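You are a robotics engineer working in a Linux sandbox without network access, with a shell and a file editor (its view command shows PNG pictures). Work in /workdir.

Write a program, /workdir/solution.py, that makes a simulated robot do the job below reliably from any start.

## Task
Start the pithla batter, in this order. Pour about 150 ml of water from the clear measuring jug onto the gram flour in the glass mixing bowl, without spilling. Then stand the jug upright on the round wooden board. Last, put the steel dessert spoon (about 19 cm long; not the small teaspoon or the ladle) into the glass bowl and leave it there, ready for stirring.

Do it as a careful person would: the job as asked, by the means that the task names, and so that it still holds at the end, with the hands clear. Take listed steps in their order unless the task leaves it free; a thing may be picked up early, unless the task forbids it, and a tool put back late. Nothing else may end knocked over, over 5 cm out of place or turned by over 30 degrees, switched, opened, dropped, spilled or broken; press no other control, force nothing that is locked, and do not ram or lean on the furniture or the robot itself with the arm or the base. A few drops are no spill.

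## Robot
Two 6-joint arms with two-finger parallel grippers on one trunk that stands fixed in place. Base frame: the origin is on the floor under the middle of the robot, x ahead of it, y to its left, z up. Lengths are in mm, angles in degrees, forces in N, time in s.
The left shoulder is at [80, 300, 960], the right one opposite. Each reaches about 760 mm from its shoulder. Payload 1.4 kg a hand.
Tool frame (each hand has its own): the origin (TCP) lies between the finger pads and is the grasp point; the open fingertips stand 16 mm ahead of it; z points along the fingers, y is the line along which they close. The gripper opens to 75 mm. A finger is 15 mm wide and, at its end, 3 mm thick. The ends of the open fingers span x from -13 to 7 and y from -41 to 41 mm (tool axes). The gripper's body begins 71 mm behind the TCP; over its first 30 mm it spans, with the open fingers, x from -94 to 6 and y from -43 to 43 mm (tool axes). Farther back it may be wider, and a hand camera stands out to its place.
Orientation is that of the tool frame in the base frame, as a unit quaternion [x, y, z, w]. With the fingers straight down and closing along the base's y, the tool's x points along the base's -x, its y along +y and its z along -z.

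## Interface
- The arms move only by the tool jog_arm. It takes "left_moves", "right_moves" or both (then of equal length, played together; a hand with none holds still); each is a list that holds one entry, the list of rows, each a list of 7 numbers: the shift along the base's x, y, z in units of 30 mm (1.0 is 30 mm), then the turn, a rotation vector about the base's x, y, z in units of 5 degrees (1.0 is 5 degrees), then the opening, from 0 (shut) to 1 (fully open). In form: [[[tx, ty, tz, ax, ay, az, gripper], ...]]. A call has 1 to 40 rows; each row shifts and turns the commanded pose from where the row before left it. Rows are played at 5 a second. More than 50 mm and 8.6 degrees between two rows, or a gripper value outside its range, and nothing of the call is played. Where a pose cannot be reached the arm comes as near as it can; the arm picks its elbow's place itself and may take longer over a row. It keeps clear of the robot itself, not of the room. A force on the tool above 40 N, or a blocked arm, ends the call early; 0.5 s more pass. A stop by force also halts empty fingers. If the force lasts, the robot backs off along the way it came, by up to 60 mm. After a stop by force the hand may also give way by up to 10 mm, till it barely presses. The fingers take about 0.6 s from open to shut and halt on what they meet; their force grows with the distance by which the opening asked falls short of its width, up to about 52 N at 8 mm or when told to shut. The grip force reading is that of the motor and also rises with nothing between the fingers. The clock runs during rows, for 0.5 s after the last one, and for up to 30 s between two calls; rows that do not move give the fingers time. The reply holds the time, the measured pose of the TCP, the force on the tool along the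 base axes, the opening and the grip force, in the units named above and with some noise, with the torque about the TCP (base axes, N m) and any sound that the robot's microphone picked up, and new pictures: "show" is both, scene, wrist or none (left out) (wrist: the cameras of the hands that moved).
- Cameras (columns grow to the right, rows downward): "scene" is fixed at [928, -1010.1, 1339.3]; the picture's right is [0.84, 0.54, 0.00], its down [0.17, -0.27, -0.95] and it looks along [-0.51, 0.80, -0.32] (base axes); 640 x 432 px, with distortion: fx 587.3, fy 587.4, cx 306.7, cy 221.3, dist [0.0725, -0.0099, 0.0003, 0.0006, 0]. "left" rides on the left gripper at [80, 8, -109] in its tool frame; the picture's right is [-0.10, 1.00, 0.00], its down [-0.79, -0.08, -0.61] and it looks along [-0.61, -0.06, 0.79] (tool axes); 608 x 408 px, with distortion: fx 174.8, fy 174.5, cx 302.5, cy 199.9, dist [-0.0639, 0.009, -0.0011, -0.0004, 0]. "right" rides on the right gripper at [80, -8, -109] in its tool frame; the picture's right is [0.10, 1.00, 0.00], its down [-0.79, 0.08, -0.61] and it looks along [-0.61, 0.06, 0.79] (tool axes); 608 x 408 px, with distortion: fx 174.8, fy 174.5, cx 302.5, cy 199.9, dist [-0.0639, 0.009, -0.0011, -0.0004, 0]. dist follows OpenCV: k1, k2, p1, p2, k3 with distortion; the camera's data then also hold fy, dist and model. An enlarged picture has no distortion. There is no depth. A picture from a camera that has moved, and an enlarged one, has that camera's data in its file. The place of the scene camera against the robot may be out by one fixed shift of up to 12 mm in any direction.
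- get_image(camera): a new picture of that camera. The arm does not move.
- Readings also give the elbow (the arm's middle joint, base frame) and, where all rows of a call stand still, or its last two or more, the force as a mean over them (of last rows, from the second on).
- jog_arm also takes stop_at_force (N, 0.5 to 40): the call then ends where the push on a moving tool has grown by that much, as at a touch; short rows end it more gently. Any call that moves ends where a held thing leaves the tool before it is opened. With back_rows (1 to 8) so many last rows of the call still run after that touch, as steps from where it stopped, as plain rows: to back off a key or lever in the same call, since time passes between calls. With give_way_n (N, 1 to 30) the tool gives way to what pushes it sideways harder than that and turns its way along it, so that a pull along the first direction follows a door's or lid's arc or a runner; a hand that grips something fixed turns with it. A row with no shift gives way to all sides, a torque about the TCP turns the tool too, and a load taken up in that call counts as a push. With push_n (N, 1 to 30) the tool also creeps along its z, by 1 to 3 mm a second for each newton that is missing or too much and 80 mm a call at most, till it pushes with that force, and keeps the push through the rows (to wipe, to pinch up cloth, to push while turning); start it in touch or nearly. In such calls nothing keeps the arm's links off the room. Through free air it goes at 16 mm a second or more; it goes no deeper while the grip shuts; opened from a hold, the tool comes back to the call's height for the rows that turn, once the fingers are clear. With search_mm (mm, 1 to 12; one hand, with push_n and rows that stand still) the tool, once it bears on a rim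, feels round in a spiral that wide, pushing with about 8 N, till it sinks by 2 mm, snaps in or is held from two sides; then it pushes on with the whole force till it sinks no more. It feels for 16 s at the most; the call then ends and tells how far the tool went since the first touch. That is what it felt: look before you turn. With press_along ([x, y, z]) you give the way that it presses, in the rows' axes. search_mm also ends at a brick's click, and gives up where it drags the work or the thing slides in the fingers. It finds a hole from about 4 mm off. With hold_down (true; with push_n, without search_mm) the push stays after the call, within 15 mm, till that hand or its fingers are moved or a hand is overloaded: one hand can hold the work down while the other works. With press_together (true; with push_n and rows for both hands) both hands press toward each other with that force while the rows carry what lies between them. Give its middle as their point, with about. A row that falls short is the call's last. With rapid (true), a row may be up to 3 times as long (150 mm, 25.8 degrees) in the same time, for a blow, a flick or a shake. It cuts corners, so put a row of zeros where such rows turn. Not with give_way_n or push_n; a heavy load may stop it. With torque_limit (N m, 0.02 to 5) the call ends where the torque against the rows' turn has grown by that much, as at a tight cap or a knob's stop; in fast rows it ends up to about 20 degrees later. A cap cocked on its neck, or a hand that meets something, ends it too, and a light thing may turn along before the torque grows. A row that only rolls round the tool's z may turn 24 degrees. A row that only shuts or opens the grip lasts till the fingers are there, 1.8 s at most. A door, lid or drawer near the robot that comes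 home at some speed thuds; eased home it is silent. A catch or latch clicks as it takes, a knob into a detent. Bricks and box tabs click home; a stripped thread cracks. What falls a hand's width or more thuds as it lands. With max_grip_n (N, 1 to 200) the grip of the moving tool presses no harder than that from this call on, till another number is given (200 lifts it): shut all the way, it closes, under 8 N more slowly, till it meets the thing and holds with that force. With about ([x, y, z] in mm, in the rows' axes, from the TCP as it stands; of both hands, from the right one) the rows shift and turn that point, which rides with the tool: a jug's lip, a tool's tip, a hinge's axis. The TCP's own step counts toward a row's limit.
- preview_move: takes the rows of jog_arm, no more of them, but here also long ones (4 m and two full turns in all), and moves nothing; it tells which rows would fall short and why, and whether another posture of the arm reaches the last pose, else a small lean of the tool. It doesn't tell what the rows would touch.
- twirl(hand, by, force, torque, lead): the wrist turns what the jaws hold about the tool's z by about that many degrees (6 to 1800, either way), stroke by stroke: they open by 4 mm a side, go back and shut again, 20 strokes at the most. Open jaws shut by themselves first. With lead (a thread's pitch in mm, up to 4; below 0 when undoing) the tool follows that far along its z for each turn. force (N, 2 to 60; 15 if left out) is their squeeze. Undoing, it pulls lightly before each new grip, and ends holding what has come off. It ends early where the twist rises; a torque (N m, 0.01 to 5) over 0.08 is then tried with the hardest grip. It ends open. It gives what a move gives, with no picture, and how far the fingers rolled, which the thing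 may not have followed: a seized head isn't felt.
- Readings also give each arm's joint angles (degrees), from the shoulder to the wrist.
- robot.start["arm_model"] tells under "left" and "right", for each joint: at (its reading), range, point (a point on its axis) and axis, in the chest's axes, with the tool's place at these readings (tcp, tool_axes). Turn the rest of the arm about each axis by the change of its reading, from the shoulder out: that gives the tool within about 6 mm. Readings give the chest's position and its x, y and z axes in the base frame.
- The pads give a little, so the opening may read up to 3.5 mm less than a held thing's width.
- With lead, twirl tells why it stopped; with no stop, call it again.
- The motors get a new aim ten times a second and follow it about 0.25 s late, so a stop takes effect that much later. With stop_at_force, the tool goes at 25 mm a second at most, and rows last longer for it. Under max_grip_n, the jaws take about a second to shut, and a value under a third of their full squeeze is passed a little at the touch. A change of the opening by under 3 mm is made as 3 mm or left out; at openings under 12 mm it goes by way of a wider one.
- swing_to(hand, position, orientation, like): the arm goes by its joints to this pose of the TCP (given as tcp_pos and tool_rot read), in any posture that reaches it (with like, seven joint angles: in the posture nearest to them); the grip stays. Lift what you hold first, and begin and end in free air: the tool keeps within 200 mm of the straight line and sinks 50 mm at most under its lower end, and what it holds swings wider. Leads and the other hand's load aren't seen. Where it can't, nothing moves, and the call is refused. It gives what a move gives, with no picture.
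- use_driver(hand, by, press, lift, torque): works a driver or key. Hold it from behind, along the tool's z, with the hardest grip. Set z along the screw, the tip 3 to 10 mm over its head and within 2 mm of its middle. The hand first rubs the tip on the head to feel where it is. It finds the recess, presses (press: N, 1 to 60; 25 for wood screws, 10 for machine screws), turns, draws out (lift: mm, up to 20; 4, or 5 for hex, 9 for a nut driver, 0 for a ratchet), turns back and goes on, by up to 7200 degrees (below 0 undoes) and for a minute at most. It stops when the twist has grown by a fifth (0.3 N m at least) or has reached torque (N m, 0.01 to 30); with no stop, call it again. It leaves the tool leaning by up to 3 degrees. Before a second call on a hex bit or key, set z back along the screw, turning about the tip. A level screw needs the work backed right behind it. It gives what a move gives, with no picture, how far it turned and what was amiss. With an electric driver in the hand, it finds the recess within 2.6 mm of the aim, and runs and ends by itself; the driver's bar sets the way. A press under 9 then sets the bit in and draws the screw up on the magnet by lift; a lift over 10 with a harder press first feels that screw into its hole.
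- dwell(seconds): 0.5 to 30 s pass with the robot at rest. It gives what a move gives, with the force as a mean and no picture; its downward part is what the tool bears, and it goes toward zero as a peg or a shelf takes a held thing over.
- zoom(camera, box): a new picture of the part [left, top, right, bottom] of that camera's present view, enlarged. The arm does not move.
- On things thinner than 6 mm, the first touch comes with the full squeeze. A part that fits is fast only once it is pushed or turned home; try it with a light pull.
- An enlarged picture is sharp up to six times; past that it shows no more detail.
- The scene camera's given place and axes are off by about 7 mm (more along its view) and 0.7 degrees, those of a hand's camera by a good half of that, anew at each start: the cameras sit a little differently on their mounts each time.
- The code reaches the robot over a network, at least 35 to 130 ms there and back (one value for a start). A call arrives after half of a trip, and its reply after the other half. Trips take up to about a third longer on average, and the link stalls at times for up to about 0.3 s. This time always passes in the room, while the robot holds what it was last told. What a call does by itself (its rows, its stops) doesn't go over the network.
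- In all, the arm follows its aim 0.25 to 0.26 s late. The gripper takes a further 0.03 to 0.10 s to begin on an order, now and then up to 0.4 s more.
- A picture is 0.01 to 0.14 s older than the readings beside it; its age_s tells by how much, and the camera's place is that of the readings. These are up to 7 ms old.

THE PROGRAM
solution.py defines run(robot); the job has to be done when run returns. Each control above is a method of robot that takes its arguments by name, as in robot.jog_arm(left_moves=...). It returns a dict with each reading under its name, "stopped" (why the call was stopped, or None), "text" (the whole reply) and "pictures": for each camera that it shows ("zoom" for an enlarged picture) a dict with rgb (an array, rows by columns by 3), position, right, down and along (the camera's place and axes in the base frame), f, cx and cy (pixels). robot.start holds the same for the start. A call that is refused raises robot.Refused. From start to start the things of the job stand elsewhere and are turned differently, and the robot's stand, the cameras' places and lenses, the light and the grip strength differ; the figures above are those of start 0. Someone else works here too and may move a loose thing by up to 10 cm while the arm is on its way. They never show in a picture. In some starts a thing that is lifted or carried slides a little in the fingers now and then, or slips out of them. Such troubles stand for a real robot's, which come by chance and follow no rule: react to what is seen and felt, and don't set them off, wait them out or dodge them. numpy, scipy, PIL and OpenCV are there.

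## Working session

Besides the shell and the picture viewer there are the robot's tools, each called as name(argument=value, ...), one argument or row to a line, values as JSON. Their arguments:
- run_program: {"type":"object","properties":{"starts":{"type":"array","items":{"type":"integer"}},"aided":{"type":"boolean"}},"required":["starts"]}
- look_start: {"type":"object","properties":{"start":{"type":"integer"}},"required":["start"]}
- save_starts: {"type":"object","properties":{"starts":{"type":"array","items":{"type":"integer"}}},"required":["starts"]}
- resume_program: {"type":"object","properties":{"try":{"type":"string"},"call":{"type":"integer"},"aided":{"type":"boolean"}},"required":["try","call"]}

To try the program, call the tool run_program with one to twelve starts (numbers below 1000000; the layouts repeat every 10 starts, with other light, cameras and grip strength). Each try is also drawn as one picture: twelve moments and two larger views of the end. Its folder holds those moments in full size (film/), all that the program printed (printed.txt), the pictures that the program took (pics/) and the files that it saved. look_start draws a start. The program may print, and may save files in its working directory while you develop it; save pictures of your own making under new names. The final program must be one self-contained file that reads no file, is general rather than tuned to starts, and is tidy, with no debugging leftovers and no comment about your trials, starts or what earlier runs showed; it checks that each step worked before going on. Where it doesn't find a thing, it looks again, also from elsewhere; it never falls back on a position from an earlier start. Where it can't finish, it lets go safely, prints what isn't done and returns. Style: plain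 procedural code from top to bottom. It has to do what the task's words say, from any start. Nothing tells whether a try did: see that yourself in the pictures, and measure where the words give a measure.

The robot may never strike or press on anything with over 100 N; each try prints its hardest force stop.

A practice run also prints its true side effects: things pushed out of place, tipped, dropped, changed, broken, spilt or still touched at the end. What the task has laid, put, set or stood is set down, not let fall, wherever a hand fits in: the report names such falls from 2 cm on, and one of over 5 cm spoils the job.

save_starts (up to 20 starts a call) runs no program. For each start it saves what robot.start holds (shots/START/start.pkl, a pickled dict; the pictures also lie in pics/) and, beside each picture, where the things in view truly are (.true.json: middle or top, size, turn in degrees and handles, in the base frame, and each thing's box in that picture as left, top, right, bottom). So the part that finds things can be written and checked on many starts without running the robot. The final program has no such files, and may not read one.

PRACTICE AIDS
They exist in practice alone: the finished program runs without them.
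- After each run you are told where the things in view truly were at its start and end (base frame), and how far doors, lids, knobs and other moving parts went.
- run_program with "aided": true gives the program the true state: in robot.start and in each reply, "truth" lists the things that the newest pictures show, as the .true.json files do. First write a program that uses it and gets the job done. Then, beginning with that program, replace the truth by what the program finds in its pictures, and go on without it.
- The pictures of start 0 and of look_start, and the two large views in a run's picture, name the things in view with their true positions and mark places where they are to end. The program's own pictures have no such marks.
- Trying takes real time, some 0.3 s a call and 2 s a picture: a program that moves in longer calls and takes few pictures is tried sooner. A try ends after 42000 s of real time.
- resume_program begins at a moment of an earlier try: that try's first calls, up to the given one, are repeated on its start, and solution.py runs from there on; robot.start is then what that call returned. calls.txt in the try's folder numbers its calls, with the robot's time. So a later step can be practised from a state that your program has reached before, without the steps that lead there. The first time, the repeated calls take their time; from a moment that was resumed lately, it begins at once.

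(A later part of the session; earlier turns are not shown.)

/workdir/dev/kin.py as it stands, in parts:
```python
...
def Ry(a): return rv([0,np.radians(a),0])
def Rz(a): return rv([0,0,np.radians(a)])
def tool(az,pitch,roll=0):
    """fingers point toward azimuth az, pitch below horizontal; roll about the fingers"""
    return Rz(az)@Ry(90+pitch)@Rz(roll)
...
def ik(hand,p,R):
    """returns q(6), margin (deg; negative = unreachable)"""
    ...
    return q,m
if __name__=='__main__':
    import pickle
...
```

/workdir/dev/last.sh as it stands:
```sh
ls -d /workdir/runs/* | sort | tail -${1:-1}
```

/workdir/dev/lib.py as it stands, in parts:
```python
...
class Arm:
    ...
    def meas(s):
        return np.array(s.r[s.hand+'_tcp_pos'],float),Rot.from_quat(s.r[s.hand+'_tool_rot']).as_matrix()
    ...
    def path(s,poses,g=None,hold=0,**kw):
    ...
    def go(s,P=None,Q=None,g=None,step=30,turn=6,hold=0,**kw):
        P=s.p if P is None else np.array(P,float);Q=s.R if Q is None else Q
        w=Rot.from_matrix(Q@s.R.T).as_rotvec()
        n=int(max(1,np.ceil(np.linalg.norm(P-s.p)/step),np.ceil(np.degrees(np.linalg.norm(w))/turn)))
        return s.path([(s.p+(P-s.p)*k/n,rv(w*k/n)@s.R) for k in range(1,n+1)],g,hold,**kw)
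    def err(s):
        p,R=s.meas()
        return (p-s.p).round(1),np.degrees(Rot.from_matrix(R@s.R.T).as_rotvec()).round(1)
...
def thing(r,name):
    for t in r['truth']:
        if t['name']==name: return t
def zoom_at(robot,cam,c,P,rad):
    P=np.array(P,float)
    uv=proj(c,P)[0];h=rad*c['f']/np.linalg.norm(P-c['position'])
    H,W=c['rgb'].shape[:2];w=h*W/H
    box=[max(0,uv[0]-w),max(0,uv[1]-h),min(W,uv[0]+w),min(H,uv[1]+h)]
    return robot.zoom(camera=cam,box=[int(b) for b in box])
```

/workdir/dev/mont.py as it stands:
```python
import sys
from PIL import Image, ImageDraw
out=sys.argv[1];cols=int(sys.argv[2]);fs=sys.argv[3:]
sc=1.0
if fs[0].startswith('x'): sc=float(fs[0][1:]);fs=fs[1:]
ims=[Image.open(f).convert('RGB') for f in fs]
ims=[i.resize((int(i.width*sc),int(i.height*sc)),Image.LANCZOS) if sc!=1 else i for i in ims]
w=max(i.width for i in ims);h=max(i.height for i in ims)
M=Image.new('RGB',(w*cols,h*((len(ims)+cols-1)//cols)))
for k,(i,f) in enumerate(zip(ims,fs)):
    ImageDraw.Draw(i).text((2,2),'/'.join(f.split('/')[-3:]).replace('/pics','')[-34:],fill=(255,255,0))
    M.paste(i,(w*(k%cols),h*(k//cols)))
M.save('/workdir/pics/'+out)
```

run_program(
  starts=[6,8,18,14,16,12],
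  aided=true,
)

```text
start 6: the program ran to its end; ended at 2 s after 2 calls; force stops 0; side effects: none; picture: runs/005_start6/film.png
truly, at the start (base frame, mm): measuring jug middle [601.0, -129.0, 922.0], turned -158.0 degrees; glass mixing bowl middle [570.0, 99.0, 890.0], turned -21.0 degrees; round rolling board middle [599.0, -405.0, 861.0], turned 146.0 degrees; spoon middle [606.0, 358.0, 859.0], turned -26.0 degrees; big burner knob middle [756.0, -340.0, 906.0], turned to 0.0 degrees (shut 0.0, open 170.0); teaspoon middle [828.0, 234.0, 857.0], turned 88.0 degrees
truly, at the end (base frame, mm): measuring jug middle [601.0, -129.0, 922.0], turned -158.0 degrees; glass mixing bowl middle [570.0, 99.0, 890.0], turned -21.0 degrees; round rolling board middle [599.0, -405.0, 861.0], turned 146.0 degrees; spoon middle [606.0, 358.0, 859.0], turned -26.0 degrees; big burner knob middle [756.0, -340.0, 906.0], turned to 0.0 degrees (shut 0.0, open 170.0)
truly, parts that move: big burner knob turns from 0 (shut) to 170 (open) degrees: 0 at the start, 0 to 0 on the way, 0 at the end

start 8: the program ran to its end; ended at 2 s after 2 calls; force stops 0; side effects: none; picture: runs/005_start8/film.png
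truly, at the start (base frame, mm): measuring jug middle [524.0, -254.0, 922.0], turned -8.0 degrees; glass mixing bowl middle [493.0, -66.0, 890.0], turned 4.0 degrees; round rolling board middle [550.0, -539.0, 861.0], turned -22.0 degrees; spoon middle [490.0, 102.0, 859.0], turned 24.0 degrees; kitchen scale tare button middle [682.0, 477.0, 869.0], slid to -0.0 (shut 0.0, open 2.0); spice box lid middle [745.0, 286.0, 857.0], turned -90.0 degrees; teaspoon middle [728.0, 91.0, 857.0], turned 88.0 degrees; big burner knob middle [656.0, -490.0, 906.0], turned to 0.0 degrees (shut 0.0, open 170.0); top brown cabinet drawer middle [671.0, 550.0, 728.0], slid to 0.0 (shut 0.0, open 575.0); pot cupboard drawer middle [670.0, -190.0, 726.0], slid to 0.0 (shut 0.0, open 575.0); ladle middle [700.0, -124.0, 894.0], turned -86.0 degrees; kitchen scale middle [765.0, 536.0, 859.0], turned -87.0 degrees
truly, at the end (base frame, mm): measuring jug middle [524.0, -254.0, 922.0], turned -8.0 degrees; glass mixing bowl middle [493.0, -66.0, 890.0], turned 4.0 degrees; round rolling board middle [550.0, -539.0, 861.0], turned -22.0 degrees; spoon middle [490.0, 102.0, 859.0], turned 24.0 degrees; kitchen scale tare button middle [682.0, 477.0, 869.0], slid to -0.0 (shut 0.0, open 2.0)
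truly, parts that move: kitchen scale tare button slides from 0 (shut) to 2 (open) mm: -0 at the start, -0 to -0 on the way, -0 at the end; big burner knob turns from 0 (shut) to 170 (open) degrees: 0 at the start, 0 to 0 on the way, 0 at the end; top brown cabinet drawer slides from 0 (shut) to 575 (open) mm: 0 at the start, 0 to 0 on the way, 0 at the end; pot cupboard drawer slides from 0 (shut) to 575 (open) mm: 0 at the start, 0 to 0 on the way, 0 at the end

start 18: the program ran to its end; ended at 2 s after 2 calls; force stops 0; side effects: none; picture: runs/005_start18/film.png
truly, at the start (base frame, mm): measuring jug middle [524.0, -254.0, 922.0], turned -8.0 degrees; glass mixing bowl middle [493.0, -66.0, 890.0], turned 4.0 degrees; round rolling board middle [550.0, -539.0, 861.0], turned -22.0 degrees; spoon middle [490.0, 102.0, 859.0], turned 24.0 degrees; kitchen scale tare button middle [682.0, 477.0, 869.0], slid to -0.0 (shut 0.0, open 2.0); spice box lid middle [745.0, 286.0, 857.0], turned -90.0 degrees; teaspoon middle [728.0, 91.0, 857.0], turned 88.0 degrees; big burner knob middle [656.0, -490.0, 906.0], turned to 0.0 degrees (shut 0.0, open 170.0); top brown cabinet drawer middle [671.0, 550.0, 728.0], slid to 0.0 (shut 0.0, open 575.0); pot cupboard drawer middle [670.0, -190.0, 726.0], slid to 0.0 (shut 0.0, open 575.0); ladle middle [700.0, -124.0, 894.0], turned -86.0 degrees; kitchen scale middle [765.0, 536.0, 859.0], turned -87.0 degrees
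truly, at the end (base frame, mm): measuring jug middle [524.0, -254.0, 922.0], turned -8.0 degrees; glass mixing bowl middle [493.0, -66.0, 890.0], turned 4.0 degrees; round rolling board middle [550.0, -539.0, 861.0], turned -22.0 degrees; spoon middle [490.0, 102.0, 859.0], turned 24.0 degrees; kitchen scale tare button middle [682.0, 477.0, 869.0], slid to -0.0 (shut 0.0, open 2.0)
truly, parts that move: kitchen scale tare button slides from 0 (shut) to 2 (open) mm: -0 at the start, -0 to -0 on the way, -0 at the end; big burner knob turns from 0 (shut) to 170 (open) degrees: 0 at the start, 0 to 0 on the way, 0 at the end; top brown cabinet drawer slides from 0 (shut) to 575 (open) mm: 0 at the start, 0 to 0 on the way, 0 at the end; pot cupboard drawer slides from 0 (shut) to 575 (open) mm: 0 at the start, 0 to 0 on the way, 0 at the end

start 14: the program ran to its end; ended at 2 s after 2 calls; force stops 0; side effects: none; picture: runs/005_start14/film.png
truly, at the start (base frame, mm): measuring jug middle [436.0, -158.0, 922.0], turned -175.0 degrees; glass mixing bowl middle [455.0, 92.0, 890.0], turned 152.0 degrees; round rolling board middle [461.0, -502.0, 861.0], turned -175.0 degrees; spoon middle [407.0, 274.0, 859.0], turned -1.0 degrees; big burner knob middle [606.0, -440.0, 906.0], turned to 0.0 degrees (shut 0.0, open 170.0); spice box lid middle [695.0, 380.0, 857.0], turned -90.0 degrees; pot cupboard drawer middle [620.0, -140.0, 726.0], slid to 0.0 (shut 0.0, open 575.0); ladle middle [650.0, -30.0, 894.0], turned -86.0 degrees; kitchen scale tare button middle [632.0, 571.0, 869.0], slid to -0.0 (shut 0.0, open 2.0); chopped onion bowl middle [750.0, 170.0, 868.0], turned -90.0 degrees; top brown cabinet drawer middle [621.0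, 600.0, 728.0], slid to 0.0 (shut 0.0, open 575.0); chopped green chilli bowl middle [745.0, 75.0, 868.0], turned -90.0 degrees; big burner pan support middle [795.0, -440.0, 964.0], turned -90.0 degrees; steel kadai pan middle [795.0, -440.0, 1036.0], turned -65.0 degrees
truly, at the end (base frame, mm): measuring jug middle [436.0, -158.0, 922.0], turned -175.0 degrees; glass mixing bowl middle [455.0, 92.0, 890.0], turned 152.0 degrees; round rolling board middle [461.0, -502.0, 861.0], turned -175.0 degrees; spoon middle [407.0, 274.0, 859.0], turned -1.0 degrees; big burner knob middle [606.0, -440.0, 906.0], turned to 0.0 degrees (shut 0.0, open 170.0); kitchen scale tare button middle [632.0, 571.0, 869.0], slid to -0.0 (shut 0.0, open 2.0); spice box lid middle [695.0, 380.0, 857.0], turned -90.0 degrees; teaspoon middle [678.0, 185.0, 857.0], turned 88.0 degrees
truly, parts that move: big burner knob turns from 0 (shut) to 170 (open) degrees: 0 at the start, 0 to 0 on the way, 0 at the end; pot cupboard drawer slides from 0 (shut) to 575 (open) mm: 0 at the start, 0 to 0 on the way, 0 at the end; kitchen scale tare button slides from 0 (shut) to 2 (open) mm: -0 at the start, -0 to -0 on the way, -0 at the end; top brown cabinet drawer slides from 0 (shut) to 575 (open) mm: 0 at the start, 0 to 0 on the way, 0 at the end

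start 16: the program ran to its end; ended at 2 s after 2 calls; force stops 0; side effects: none; picture: runs/005_start16/film.png
truly, at the start (base frame, mm): measuring jug middle [601.0, -129.0, 922.0], turned -158.0 degrees; glass mixing bowl middle [570.0, 99.0, 890.0], turned -21.0 degrees; round rolling board middle [599.0, -405.0, 861.0], turned 146.0 degrees; spoon middle [606.0, 358.0, 859.0], turned -26.0 degrees; big burner knob middle [756.0, -340.0, 906.0], turned to 0.0 degrees (shut 0.0, open 170.0); teaspoon middle [828.0, 234.0, 857.0], turned 88.0 degrees
truly, at the end (base frame, mm): measuring jug middle [601.0, -129.0, 922.0], turned -158.0 degrees; glass mixing bowl middle [570.0, 99.0, 890.0], turned -21.0 degrees; round rolling board middle [599.0, -405.0, 861.0], turned 146.0 degrees; spoon middle [606.0, 358.0, 859.0], turned -26.0 degrees; big burner knob middle [756.0, -340.0, 906.0], turned to 0.0 degrees (shut 0.0, open 170.0)
truly, parts that move: big burner knob turns from 0 (shut) to 170 (open) degrees: 0 at the start, 0 to 0 on the way, 0 at the end

start 12: the program ran to its end; ended at 2 s after 2 calls; force stops 0; side effects: none; picture: runs/005_start12/film.png
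truly, at the start (base frame, mm): measuring jug middle [488.0, -65.0, 922.0], turned 32.0 degrees; glass mixing bowl middle [494.0, 151.0, 890.0], turned 94.0 degrees; round rolling board middle [522.0, -372.0, 861.0], turned 122.0 degrees; spoon middle [494.0, 457.0, 859.0], turned -129.0 degrees; big burner knob middle [656.0, -440.0, 906.0], turned to 0.0 degrees (shut 0.0, open 170.0); pot cupboard drawer middle [670.0, -140.0, 726.0], slid to 0.0 (shut 0.0, open 575.0); teaspoon middle [685.0, 315.0, 857.0], turned 88.0 degrees; ladle middle [657.0, 100.0, 894.0], turned -86.0 degrees; spice box lid middle [702.0, 510.0, 857.0], turned -90.0 degrees
truly, at the end (base frame, mm): measuring jug middle [488.0, -65.0, 922.0], turned 32.0 degrees; glass mixing bowl middle [494.0, 151.0, 890.0], turned 94.0 degrees; round rolling board middle [522.0, -372.0, 861.0], turned 122.0 degrees; spoon middle [494.0, 457.0, 859.0], turned -129.0 degrees; big burner knob middle [656.0, -440.0, 906.0], turned to 0.0 degrees (shut 0.0, open 170.0)
truly, parts that move: big burner knob turns from 0 (shut) to 170 (open) degrees: 0 at the start, 0 to 0 on the way, 0 at the end; pot cupboard drawer slides from 0 (shut) to 575 (open) mm: 0 at the start, 0 to 0 on the way, 0 at the end
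```

```bash
cd /workdir; python3 /workdir/dev/mont.py m.png 2 $(for d in $(sh dev/last.sh 6); do ls $d/pics/*zoom.png; done)
```

```text
(no output)
```

View /workdir/pics/m.png

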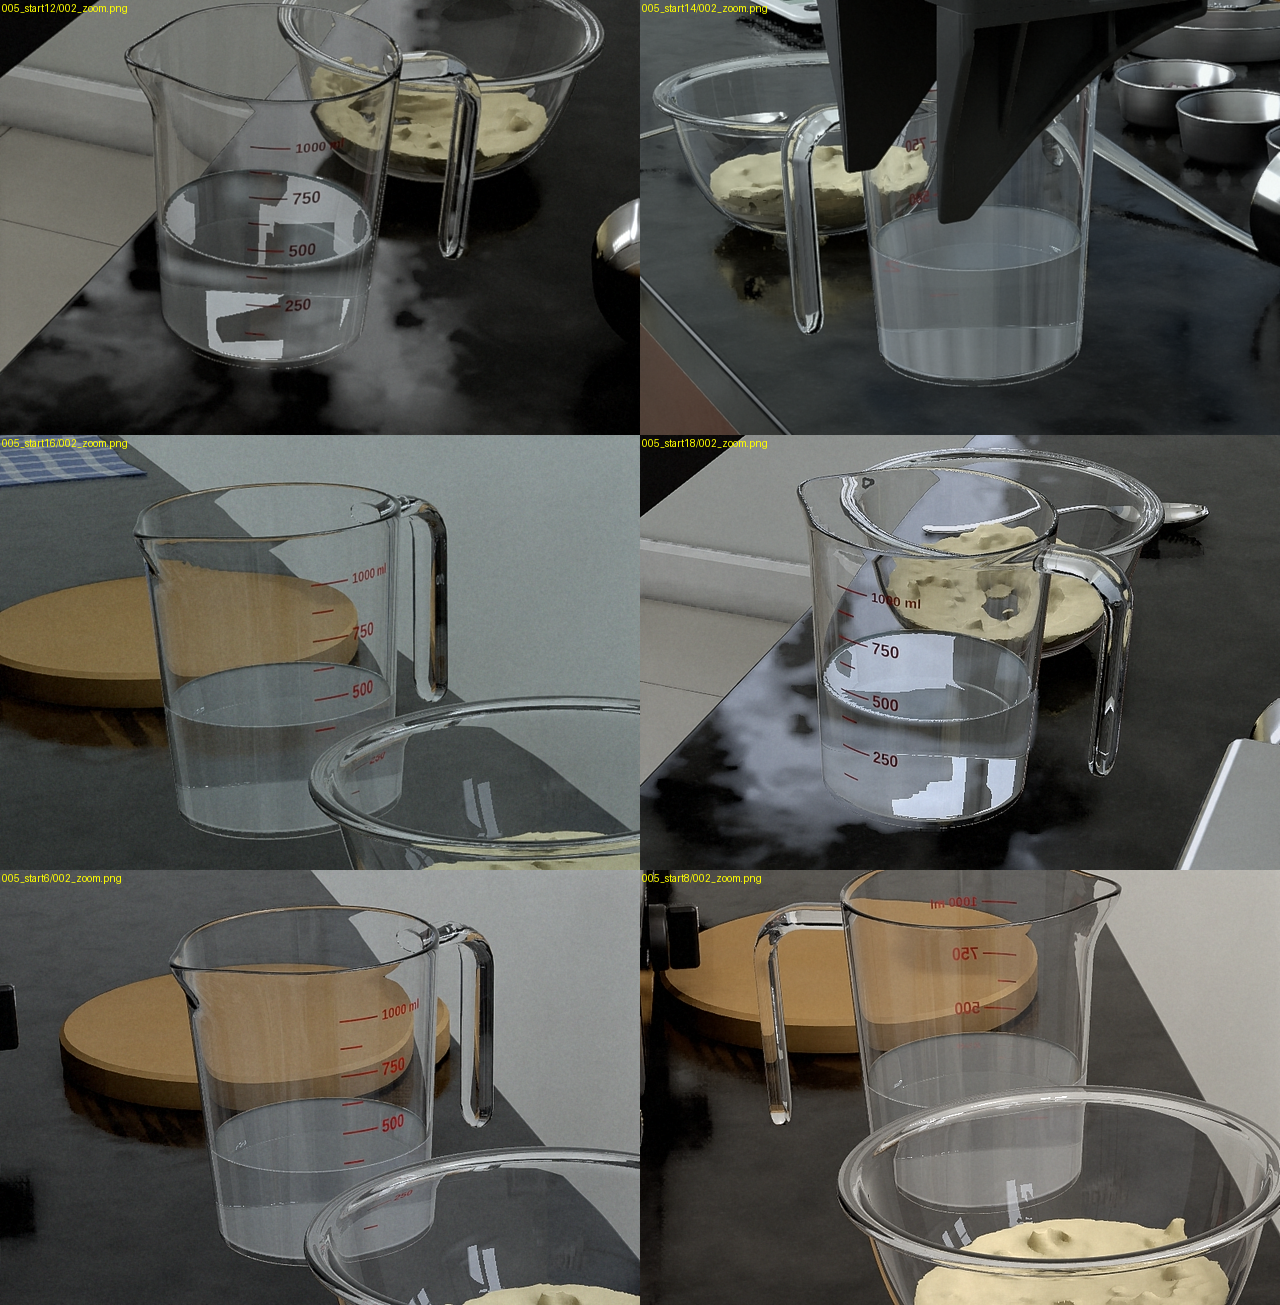

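```bash
cd /workdir/dev; cat > fitjug0.py <<'E'
import json,cv2,numpy as np
from lib import *
from scipy.optimize import least_squares
def load(f):
    c=json.load(open(f.replace('.png','.json')))
    c={k:(np.array(v) if isinstance(v,list) else v) for k,v in c.items()}
    c['rgb']=cv2.imread(f)[:,:,::-1].copy();return c
if __name__=='__main__':
    for s,box in [(12,(110,0,500,380)),(8,(100,0,500,380))]:
        im=cv2.imread(f'../runs/005_start{s}/pics/002_zoom.png')[box[1]:box[3],box[0]:box[2]]
        im=cv2.resize(im,None,fx=2.5,fy=2.5,interpolation=cv2.INTER_CUBIC)
        im=(255*(im/255.)**0.7).astype(np.uint8)
        for x in range(120,500,20):
            cv2.line(im,(int((x-box[0]+.5)*2.5),0),(int((x-box[0]+.5)*2.5),8),(0,255,255));cv2.putText(im,str(x),(int((x-box[0])*2.5)-10,20),0,.35,(0,255,255))
        for y in range(20,380,20):
            cv2.line(im,(0,int((y+.5)*2.5)),(8,int((y+.5)*2.5)),(0,255,255));cv2.putText(im,str(y),(10,int(y*2.5)+4),0,.35,(0,255,255))
        cv2.imwrite(f'../pics/j{s}.png',im)
E
python3 fitjug0.py; cat ../runs/005_start12/pics/002_zoom.json
```

```text
{"position": [775.5, -935.0, 1391.9], "right": [0.8973, 0.4414, 0.0], "down": [0.1705, -0.3466, -0.9224], "along": [-0.4071, 0.8277, -0.3863], "f": 2132.2, "cx": 58.6, "cy": 47.0, "age_s": 0.094}
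```

View /workdir/pics/j12.png

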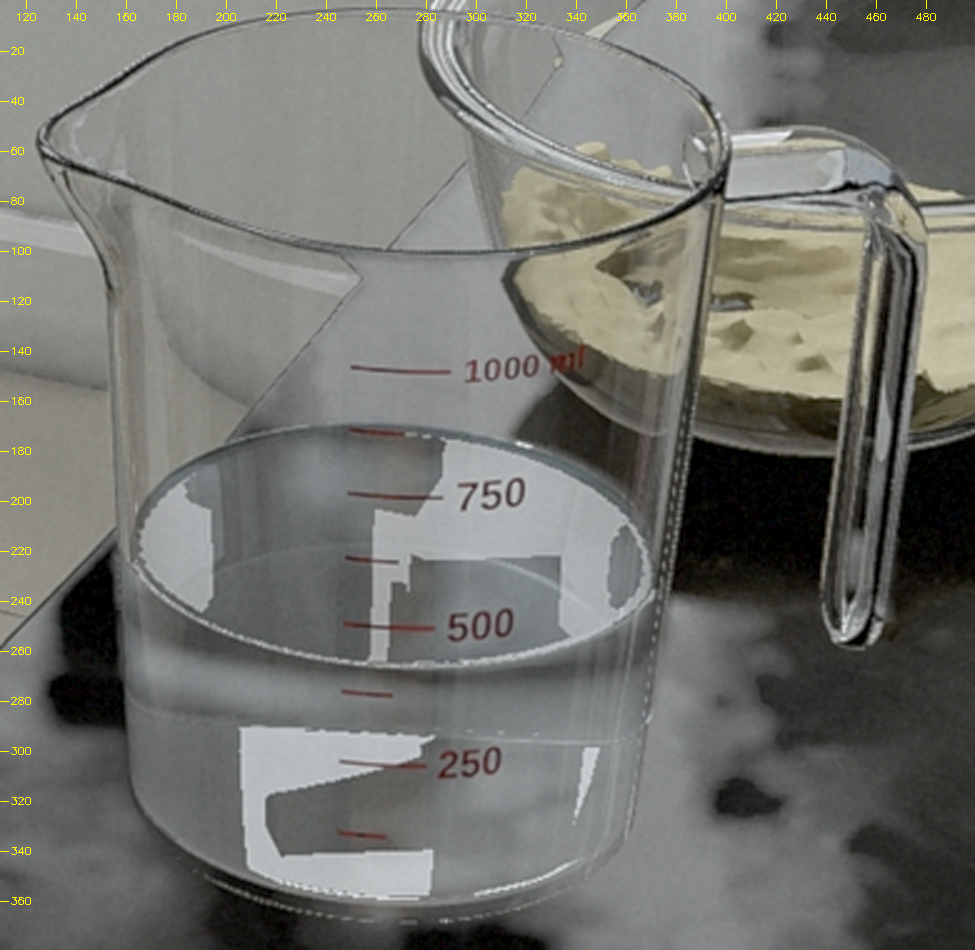

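```bash
cd /workdir/dev; cat > fitjug1.py <<'E'
from fitjug0 import *
np.set_printoptions(precision=1,suppress=True,linewidth=150)
c0=load('../runs/005_start12/pics/002_zoom.png')
def px(L): L=np.array(L,float);return np.stack([110+L[:,0]/2.5-.3,L[:,1]/2.5-.3],1)
rimc=px([(380,7),(470,12),(600,36),(680,76),(715,112),(727,150),(715,190),(660,222),(560,246),(480,252),(400,249),(320,240),(300,10)])
rims=px([(40,137),(55,118),(85,100),(150,57),(230,22),(240,222),(180,202),(110,178),(60,160)])
sil=px([(108,300),(113,450),(120,600),(128,770),(715,240),(693,420),(668,600),(645,760),(630,830)])
base=px([(200,872),(300,908),(400,921),(500,914),(560,895)])
wat=px([(135,560),(180,610),(280,650),(400,664),(520,655),(620,625),(652,575),(620,510),(520,447),(400,428),(260,432),(170,475)])
tl=px([(351,368),(350,431),(348,494),(346,558),(344,624),(342,692),(341,761),(339,832)])
tr=px([(451,372),(404,434),(443,498),(397,562),(434,628),(392,696),(426,766),(386,837)])
txt=px([(465,372),(585,357),(458,497),(525,492),(447,627),(514,623),(438,766),(501,762)])
hd=px([(790,127),(850,135),(900,170),(925,230),(927,280),(893,590),(860,647),(728,205),(850,205),(858,230),(820,590),(78,200),(100,250),(108,290)])
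yaw=32;A=np.array([488,-65,850.])-13.5*np.array([np.cos(np.radians(yaw)),np.sin(np.radians(yaw)),0])
def rays(uv,w):
    d=((uv[:,0]-c0['cx'])/c0['f'])[:,None]*c0['right']+((uv[:,1]-c0['cy'])/c0['f'])[:,None]*c0['down']+c0['along']
    return d@rv(w[:3]).T@Rz(yaw),((c0['position']-A)*(1+w[3]))@Rz(yaw)
def plane(uv,w,z):
    d,o=rays(uv,w);return o+d*((z-o[2])/d[:,2])[:,None]
def res(w):
    r0,zw,rw,rb=w[4:8]
    out=[np.hypot(*plane(rimc,w,144)[:,:2].T)-59,np.hypot(*plane(base,w,0.5)[:,:2].T)-rb,np.hypot(*plane(wat,w,zw)[:,:2].T)-rw]
    d,o=rays(sil,w);t=-(d[:,:2]@o[:2])/(d[:,:2]**2).sum(1);P=o+d*t[:,None]
    out.append(np.hypot(P[:,0],P[:,1])-(r0+(w[8]-r0)*P[:,2]/145))
    return np.concatenate(out+[[w[3]*100]])
s=least_squares(res,[0,0,0,0,50,60,52,49,60]);w=s.x;print(np.degrees(w[:3]),w[3]*100,w[4:],s.fun)
def cone(uv):
    d,o=rays(uv,w);t=np.zeros(len(d));z=np.full(len(d),70.)
    for _ in range(9):
        r=w[4]+(w[8]-w[4])*z/145;a=(d[:,:2]**2).sum(1);b=d[:,:2]@o[:2];t=(-b-np.sqrt(b*b-a*(o[:2]@o[:2]-r*r)))/a;P=o+d*t[:,None];z=P[:,2]
    return np.stack([np.degrees(np.arctan2(P[:,1],P[:,0])),z],1)
print(cone(tl).T,cone(tr).T,cone(txt).T,sep='\n')
P=plane(rims,w,144);print('spout',np.degrees(np.arctan2(P[:,1],-P[:,0])),np.hypot(P[:,0],P[:,1]))
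d,o=rays(hd,w);P=o+d*(-o[1]/d[:,1])[:,None];print(P[:,[0,2]].T)
E
python3 fitjug1.py
```

```text
[-0.7 -1.2 -0.4] 2.603214865100129 [51.5 53.4 50.7 55.  59.8] [-1.6 -1.5  0.6 -0.2 -0.6 -0.3  1.3  0.5 -0.7 -1.3 -1.9 -1.4 -0.7 -0.8 -0.3  0.3  0.7  0.1  1.4  1.5 -0.  -1.9 -1.5  1.7  0.6 -1.7  0.1 -1.3  1.2
 -0.2  0.3  0.2 -0.3 -0.9 -0.7  0.2  0.6  0.7 -0.1  2.6]
[[-112.1 -111.8 -111.7 -111.5 -111.3 -111.1 -110.7 -110.4]
 [ 119.6  106.3   92.8   79.    64.5   49.4   33.8   17.6]]
[[ -94.2 -101.9  -93.9 -101.8  -93.8 -101.1  -93.3 -100.6]
 [ 120.1  106.8   93.3   79.2   64.9   49.6   33.9   17.5]]
[[-91.6 -68.2 -91.1 -78.  -91.2 -77.5 -90.8 -77.3]
 [120.1 120.1  93.4  93.3  65.1  64.5  33.8  33.3]]
spout [ -0.6   6.5  14.4  37.8  62.3 -45.  -32.  -18.   -9.3] [72.8 69.1 63.8 58.2 58.7 58.6 60.2 65.5 71.4]
[[ 73.3  85.3  96.  102.2 103.6 103.2  97.5  62.3  86.6  88.7  88.1 -65.  -60.4 -58.6]
 [140.6 138.5 130.7 117.6 106.7  37.6  24.8 124.4 123.5 118.1  38.3 130.2 119.5 110.9]]
```

```bash
cd /workdir/dev; sed -i 's/((c0\[.position.\]-A)\*(1+w\[3\]))@Rz(yaw)/((c0["position"]-A)*(1+w[3])+[0,0,w[9]])@Rz(yaw)/; s/\[0,0,0,0,50,60,52,49,60\]/[0,0,0,0,50,60,52,49,60,0]/; s/\[\[w\[3\]\*100\]\]/[[w[3]*10]]/' fitjug1.py; python3 fitjug1.py
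```

```text
[ 0.  -0.9 -0.4] 2.1239217887281403 [ 50.7  55.1  50.8  51.4  59.1 -15.3] [-0.4 -0.2  1.3 -0.3 -1.1 -0.9  1.   0.8  0.3 -0.1 -0.6 -0.2  0.2 -0.6 -0.6  0.   0.7  0.5  0.7  1.3  0.4 -1.2 -1.2  1.4 -0.  -2.1  0.5 -0.6  1.5
 -0.7  0.3  0.2 -0.3 -1.  -0.7  0.2  0.6  0.8 -0.1  0.2]
[[-112.1 -111.8 -111.6 -111.5 -111.3 -111.1 -110.6 -110.4]
 [ 119.1  106.1   92.9   79.3   65.1   50.2   35.    19.2]]
[[ -94.1 -101.8  -93.9 -101.7  -93.7 -101.1  -93.2 -100.5]
 [ 119.6  106.5   93.3   79.5   65.5   50.4   35.1   19. ]]
[[-91.6 -68.1 -91.  -77.9 -91.2 -77.4 -90.8 -77.2]
 [119.6 119.7  93.5  93.3  65.6  65.2  35.   34.5]]
spout [ -1.1   6.2  14.4  38.5  63.2 -46.  -33.1 -19.  -10.1] [72.  68.4 63.  57.8 59.1 59.4 60.5 65.3 70.9]
[[ 72.5  84.5  95.  101.1 102.5 102.   96.4  61.7  85.8  87.8  87.  -64.2 -59.7 -57.9]
 [140.8 138.8 131.1 118.3 107.6  39.8  27.2 124.9 124.1 118.7  40.5 130.2 119.7 111.3]]
```

```bash
cat >> /workdir/dev/lib.py <<'E'
def variant():
    import os
    n=int(open('/workdir/dev/count').read());open('/workdir/dev/count','w').write(str(n+1));return n
def jug_truth(r):
    t=thing(r,'measuring jug')
    return np.array(t['centre'])-Rz(t['yaw'])@[13.5,0,72],Rz(t['yaw'])
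E
echo 0 > /workdir/dev/count
cat > /workdir/solution.py <<'E'
import sys; sys.path.insert(0,'/workdir/dev')
from lib import *
def run(robot):
    v=variant()
    r=robot.get_image(camera='scene')
    A,RJ=jug_truth(r);B=np.array(thing(r,'glass mixing bowl')['centre'])
    a=Arm(robot,'right')
    if v==0:   # handle, radial closing
        Gp=np.array([94,-3,68.]);GR=tool(90,20);back=GR[:,2]*70;g=0.45
    elif v==1: # rim beside the handle
        Gp=Rz(-35)@[57,0,130.];GR=tool(55,45);back=tool(55,65)[:,2]*70;g=0.45
    else:      # handle, lateral closing
        Gp=np.array([94,0,95.]);GR=tool(180,35);back=GR[:,2]*50;g=0.7
    P=A+RJ@Gp;Q=RJ@GR
    print(v,ik('right',P,Q))
    a.go(a.p+[0,0,120])
    a.go(P-RJ@back+[0,0,60],Q,g=g)
    r=a.go(P-RJ@back,hold=1,show='wrist');print(a.err())
    r=a.go(P,step=10,hold=1,show='both');print(a.err(),thing(r,'measuring jug'))
    r=a.go(g=0,hold=5);print(a.err(),r['right_grip_width'],r['right_gripper_force'])
    def show(tag):
        r=a.go(hold=2,show='both');t=thing(r,'measuring jug');p,R=a.meas()
        JR=R@GR.T;Jp=p-JR@Gp
        print(tag,'err',*a.err(),'w',r['right_grip_width'],'F',r['right_ft_force'],r['right_wrist_torque'],'exp',(Jp+JR@[13.5,0,72]).round(),'tilt',np.degrees(np.arccos(JR[2,2])).round(1),'| true',t['centre'],t['yaw'],t['tilt'],t.get('handles'))
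        zoom_at(robot,'right',r['pictures']['right'],Jp+JR@[0,0,72],100)
    show('closed')
    a.go(P+[0,0,40],step=5);show('lifted')
    a.go(hold=15);show('later')
    for th in (20,45):
        JR=RJ@Ry(-th);a.go(P+[0,0,40+th*2],JR@GR,step=10,turn=2);show(th)
    a.go(P+[0,0,40],Q,step=10,turn=2);show('back')
    a.go(P,step=5);show('down')
    a.go(g=g,hold=4);a.go(P-RJ@back,step=10)
E
```

```text
(no output)
```

run_program(
  starts=[1,11,6],
  aided=true,
)

```text
start 1: the program ran to its end; ended at 41 s after 28 calls; force stops 0; side effects: none; picture: runs/006_start1/film.png
truly, at the start (base frame, mm): measuring jug middle [582.0, -15.0, 922.0], turned -76.0 degrees; glass mixing bowl middle [570.0, 201.0, 890.0], turned -8.0 degrees; round rolling board middle [602.0, -325.0, 861.0], turned -130.0 degrees; spoon middle [586.0, 401.0, 859.0], turned -46.0 degrees; teaspoon middle [775.0, 315.0, 857.0], turned 88.0 degrees; big burner knob middle [756.0, -440.0, 906.0], turned to 0.0 degrees (shut 0.0, open 170.0); pot cupboard drawer middle [770.0, -140.0, 726.0], slid to 0.0 (shut 0.0, open 575.0); ladle middle [747.0, 100.0, 894.0], turned -86.0 degrees; spice box lid middle [792.0, 510.0, 857.0], turned -90.0 degrees
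truly, at the end (base frame, mm): measuring jug middle [582.0, -15.0, 922.0], turned -76.0 degrees; glass mixing bowl middle [570.0, 201.0, 890.0], turned -8.0 degrees; round rolling board middle [631.0, -399.0, 861.0], turned -131.0 degrees; spoon middle [586.0, 401.0, 859.0], turned -46.0 degrees; big burner knob middle [756.0, -440.0, 906.0], turned to 0.0 degrees (shut 0.0, open 170.0); pot cupboard drawer middle [770.0, -140.0, 726.0], slid to 0.0 (shut 0.0, open 575.0); ladle middle [747.0, 100.0, 894.0], turned -86.0 degrees; teaspoon middle [775.0, 315.0, 857.0], turned 88.0 degrees; spice box lid middle [792.0, 510.0, 857.0], turned -90.0 degrees
truly, parts that move: big burner knob turns from 0 (shut) to 170 (open) degrees: 0 at the start, 0 to 0 on the way, 0 at the end; pot cupboard drawer slides from 0 (shut) to 575 (open) mm: 0 at the start, 0 to 0 on the way, 0 at the end
2 (None, np.float64(-80.29524879674631))
(array([-116.6,  -93. ,  -23.4]), array([-27.7,  21.4, -53. ]))
(array([-119.6,  -94.3,  -21.9]), array([-27.4,  21.6, -52.4])) {'name': 'measuring jug', 'centre': [582.0, -15.0, 922.0], 'size': [173.0, 120.0, 145.0], 'yaw': -76.0, 'tilt': 0, 'foot_top_z': [850.0, 995.0], 'handles': [[601.0, -93.0, 930.0]]}
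(array([-120.6,  -94. ,  -21.4]), array([-27.4,  21.6, -52.4])) 0.0 37.8
closed err [-120.6  -94.   -21.3] [-27.4  21.5 -52.5] w 0.0 F [0.7, -0.7, 0.2] [0.06, 0.01, 0.06] exp [ 510. -136.  864.] tilt 33.5 | true [582.0, -15.0, 922.0] -76.0 0 [[601.0, -93.0, 930.0]]
lifted err [-119.4  -93.7  -19.7] [-27.2  21.2 -52.4] w 0.0 F [-2.3, -0.2, -1.6] [0.04, -0.04, 0.05] exp [ 512. -136.  906.] tilt 33.3 | true [582.0, -15.0, 922.0] -76.0 0 [[601.0, -93.0, 930.0]]
later err [-119.3  -93.6  -19.4] [-27.1  21.2 -52.5] w 0.0 F [-2.5, -0.4, -2.5] [0.0, -0.05, 0.05] exp [ 512. -135.  906.] tilt 33.2 | true [582.0, -15.0, 922.0] -76.0 0 [[601.0, -93.0, 930.0]]
20 err [-119.5  -94.5  -15.3] [-21.9   1.6 -58.6] w 0.0 F [-5.8, -1.6, -3.6] [0.04, -0.03, 0.03] exp [ 518. -158.  940.] tilt 40.8 | true [582.0, -15.0, 922.0] -76.0 0 [[601.0, -93.0, 930.0]]
45 err [-120.4  -95.1  -40.2] [ -6.7 -15.1 -57.2] w 0.0 F [-3.4, -2.0, -2.7] [0.09, -0.01, 0.05] exp [ 521. -175.  963.] tilt 49.5 | true [582.0, -15.0, 922.0] -76.0 0 [[601.0, -93.0, 930.0]]
back err [-121.1  -93.4  -38.8] [-17.9  27.6 -49.8] w 0.0 F [-0.5, 0.5, 0.8] [-0.09, 0.03, 0.0] exp [ 509. -125.  897.] tilt 31.8 | true [582.0, -15.0, 922.0] -76.0 0 [[601.0, -93.0, 930.0]]
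down err [-120.   -93.9  -37.1] [-17.7  27.3 -50. ] w 0.0 F [-0.9, 0.4, 1.1] [-0.09, 0.03, -0.08] exp [ 510. -126.  859.] tilt 31.5 | true [582.0, -15.0, 922.0] -76.0 0 [[601.0, -93.0, 930.0]]

start 11: the program ran to its end; ended at 42 s after 28 calls; force stops 0; side effects: none; picture: runs/006_start11/film.png
truly, at the start (base frame, mm): measuring jug middle [582.0, -15.0, 922.0], turned -76.0 degrees; glass mixing bowl middle [570.0, 201.0, 890.0], turned -8.0 degrees; round rolling board middle [602.0, -325.0, 861.0], turned -130.0 degrees; spoon middle [586.0, 401.0, 859.0], turned -46.0 degrees; teaspoon middle [775.0, 315.0, 857.0], turned 88.0 degrees; big burner knob middle [756.0, -440.0, 906.0], turned to 0.0 degrees (shut 0.0, open 170.0); pot cupboard drawer middle [770.0, -140.0, 726.0], slid to 0.0 (shut 0.0, open 575.0); spice box lid middle [792.0, 510.0, 857.0], turned -90.0 degrees
truly, at the end (base frame, mm): measuring jug middle [582.0, -15.0, 922.0], turned -76.0 degrees; glass mixing bowl middle [570.0, 201.0, 890.0], turned -8.0 degrees; round rolling board middle [602.0, -325.0, 861.0], turned -130.0 degrees; spoon middle [586.0, 401.0, 859.0], turned -46.0 degrees; ladle middle [747.0, 100.0, 894.0], turned -86.0 degrees; pot cupboard drawer middle [770.0, -140.0, 726.0], slid to 0.0 (shut 0.0, open 575.0); teaspoon middle [775.0, 315.0, 857.0], turned 88.0 degrees; big burner knob middle [756.0, -440.0, 906.0], turned to 0.0 degrees (shut 0.0, open 170.0); spice box lid middle [792.0, 510.0, 857.0], turned -90.0 degrees; chopped coriander bowl middle [852.0, 110.0, 868.0], turned -90.0 degrees
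truly, parts that move: big burner knob turns from 0 (shut) to 170 (open) degrees: 0 at the start, 0 to 0 on the way, 0 at the end; pot cupboard drawer slides from 0 (shut) to 575 (open) mm: 0 at the start, 0 to 0 on the way, 0 at the end
1 (array([ 33.52397191,  48.33931081,  42.42953108,  59.10189493,
       125.15836364,  44.77581647]), np.float64(28.66953108457188))
(array([-40.7, -75.7, -34. ]), array([ 2.7, 14.1,  6.3]))
(array([-40.5, -76.1, -23.2]), array([ 2.8, 12.6,  6. ])) {'name': 'measuring jug', 'centre': [582.0, -15.0, 922.0], 'size': [173.0, 120.0, 145.0], 'yaw': -76.0, 'tilt': 0, 'foot_top_z': [850.0, 995.0], 'handles': [[601.0, -93.0, 930.0]]}
(array([-40.6, -76.2, -24.2]), array([ 2.8, 12.8,  6. ])) 0.0 38.0
closed err [-40.6 -76.2 -24.3] [ 2.7 12.8  6. ] w 0.0 F [-1.8, -0.2, 1.5] [-0.01, 0.06, -0.03] exp [524. -87. 896.] tilt 13.1 | true [582.0, -15.0, 922.0] -76.0 0 [[601.0, -93.0, 930.0]]
lifted err [-41.4 -77.3 -28.8] [ 2.7 12.9  6. ] w 0.0 F [-4.3, -2.2, -1.1] [0.05, -0.04, 0.01] exp [523. -88. 932.] tilt 13.2 | true [582.0, -15.0, 922.0] -76.0 0 [[601.0, -93.0, 930.0]]
later err [-41.3 -77.3 -28.7] [ 2.7 12.8  6. ] w 0.0 F [-4.7, -1.4, -2.1] [0.04, -0.02, -0.02] exp [523. -88. 932.] tilt 13.0 | true [582.0, -15.0, 922.0] -76.0 0 [[601.0, -93.0, 930.0]]
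20 err [-40.8 -78.  -28.3] [ 3.  14.3  1.5] w 0.0 F [-5.1, -3.9, -3.8] [0.04, -0.01, 0.03] exp [ 529. -110.  962.] tilt 18.6 | true [582.0, -15.0, 922.0] -76.0 0 [[601.0, -93.0, 930.0]]
45 err [-41.3 -78.5 -53.8] [14.3 16.6 -2.7] w 0.0 F [-2.6, -1.9, -0.8] [0.06, 0.03, 0.01] exp [ 533. -127.  984.] tilt 29.8 | true [582.0, -15.0, 922.0] -76.0 0 [[601.0, -93.0, 930.0]]
back err [-41.3 -78.1 -60.5] [13.4 15.6  7.2] w 0.0 F [6.2, 2.6, 1.1] [-0.06, 0.01, -0.02] exp [520. -79. 909.] tilt 20.6 | true [582.0, -15.0, 922.0] -76.0 0 [[601.0, -93.0, 930.0]]
down err [-41.5 -77.7 -54.1] [13.8 14.9  7.4] w 0.0 F [1.7, 0.9, 1.0] [0.0, 0.04, -0.02] exp [520. -78. 876.] tilt 20.4 | true [582.0, -15.0, 922.0] -76.0 0 [[601.0, -93.0, 930.0]]

start 6: the program ran to its end; ended at 40 s after 28 calls; force stops 0; side effects: none; picture: runs/006_start6/film.png
truly, at the start (base frame, mm): measuring jug middle [601.0, -129.0, 922.0], turned -158.0 degrees; glass mixing bowl middle [570.0, 99.0, 890.0], turned -21.0 degrees; round rolling board middle [599.0, -405.0, 861.0], turned 146.0 degrees; spoon middle [606.0, 358.0, 859.0], turned -26.0 degrees; big burner knob middle [756.0, -340.0, 906.0], turned to 0.0 degrees (shut 0.0, open 170.0); teaspoon middle [828.0, 234.0, 857.0], turned 88.0 degrees
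truly, at the end (base frame, mm): measuring jug middle [605.0, -131.0, 922.0], turned -152.0 degrees; glass mixing bowl middle [570.0, 99.0, 890.0], turned -21.0 degrees; round rolling board middle [599.0, -405.0, 861.0], turned 146.0 degrees; spoon middle [606.0, 358.0, 859.0], turned -26.0 degrees; big burner knob middle [756.0, -340.0, 906.0], turned to 0.0 degrees (shut 0.0, open 170.0); ladle middle [800.0, 19.0, 894.0], turned -86.0 degrees; pot cupboard drawer middle [770.0, -40.0, 726.0], slid to 0.0 (shut 0.0, open 575.0); teaspoon middle [828.0, 234.0, 857.0], turned 88.0 degrees
truly, parts that move: big burner knob turns from 0 (shut) to 170 (open) degrees: 0 at the start, 0 to 0 on the way, 0 at the end; pot cupboard drawer slides from 0 (shut) to 575 (open) mm: 0 at the start, 0 to 0 on the way, 0 at the end
0 (None, np.float64(-10.158679384769528))
(array([-29.1, -55.5,  -6.9]), array([11. , 17.6, 16.1]))
(array([-28.2, -52.8,   1.4]), array([10.3, 16.3, 16.5])) {'name': 'measuring jug', 'centre': [605.0, -131.0, 922.0], 'size': [173.0, 120.0, 145.0], 'yaw': -152.0, 'tilt': 0, 'foot_top_z': [850.0, 995.0], 'handles': [[534.0, -168.0, 930.0]]}
(array([-27.6, -52.4,   1. ]), array([10.5, 16.2, 16.6])) 0.0 40.7
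closed err [-27.6 -52.5   0.9] [10.5 16.2 16.6] w 0.0 F [1.7, 2.6, 0.4] [-0.06, 0.0, -0.05] exp [ 562. -161.  910.] tilt 19.2 | true [605.0, -131.0, 922.0] -152.0 0 [[534.0, -168.0, 930.0]]
lifted err [-28.3 -55.3  -6.3] [10.3 17.  16.3] w 0.0 F [-0.9, 0.6, -1.5] [-0.01, -0.07, -0.01] exp [ 561. -164.  941.] tilt 19.8 | true [605.0, -131.0, 922.0] -152.0 0 [[534.0, -168.0, 930.0]]
later err [-28.4 -55.3  -6. ] [10.3 17.  16.3] w 0.0 F [-0.1, 0.7, -2.7] [-0.01, -0.08, -0.04] exp [ 561. -164.  942.] tilt 19.8 | true [605.0, -131.0, 922.0] -152.0 0 [[534.0, -168.0, 930.0]]
20 err [-22.7 -53.  -13.2] [18.   8.3 11.9] w 0.0 F [-6.0, -3.8, -2.9] [0.04, -0.24, -0.03] exp [ 564. -162.  963.] tilt 27.0 | true [605.0, -131.0, 922.0] -152.0 0 [[534.0, -168.0, 930.0]]
45 err [-18.6 -51.2 -63.9] [ 29.6 -14.2   7.5] w 0.0 F [-3.4, -2.5, -2.3] [0.17, -0.43, 0.0] exp [ 568. -160.  963.] tilt 26.6 | true [605.0, -131.0, 922.0] -152.0 0 [[534.0, -168.0, 930.0]]
back err [-29.2 -58.  -68.6] [ 18.  -14.5  20.7] w 0.0 F [2.7, 0.4, -0.1] [0.03, 0.05, 0.05] exp [ 553. -168.  922.] tilt 23.0 | true [605.0, -131.0, 922.0] -152.0 0 [[534.0, -168.0, 930.0]]
down err [-25.9 -58.7 -50.6] [ 17.2 -17.   20.4] w 0.0 F [-3.1, 0.8, 6.7] [0.03, 0.08, 0.01] exp [ 556. -170.  903.] tilt 24.1 | true [605.0, -131.0, 922.0] -152.0 0 [[534.0, -168.0, 930.0]]
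```

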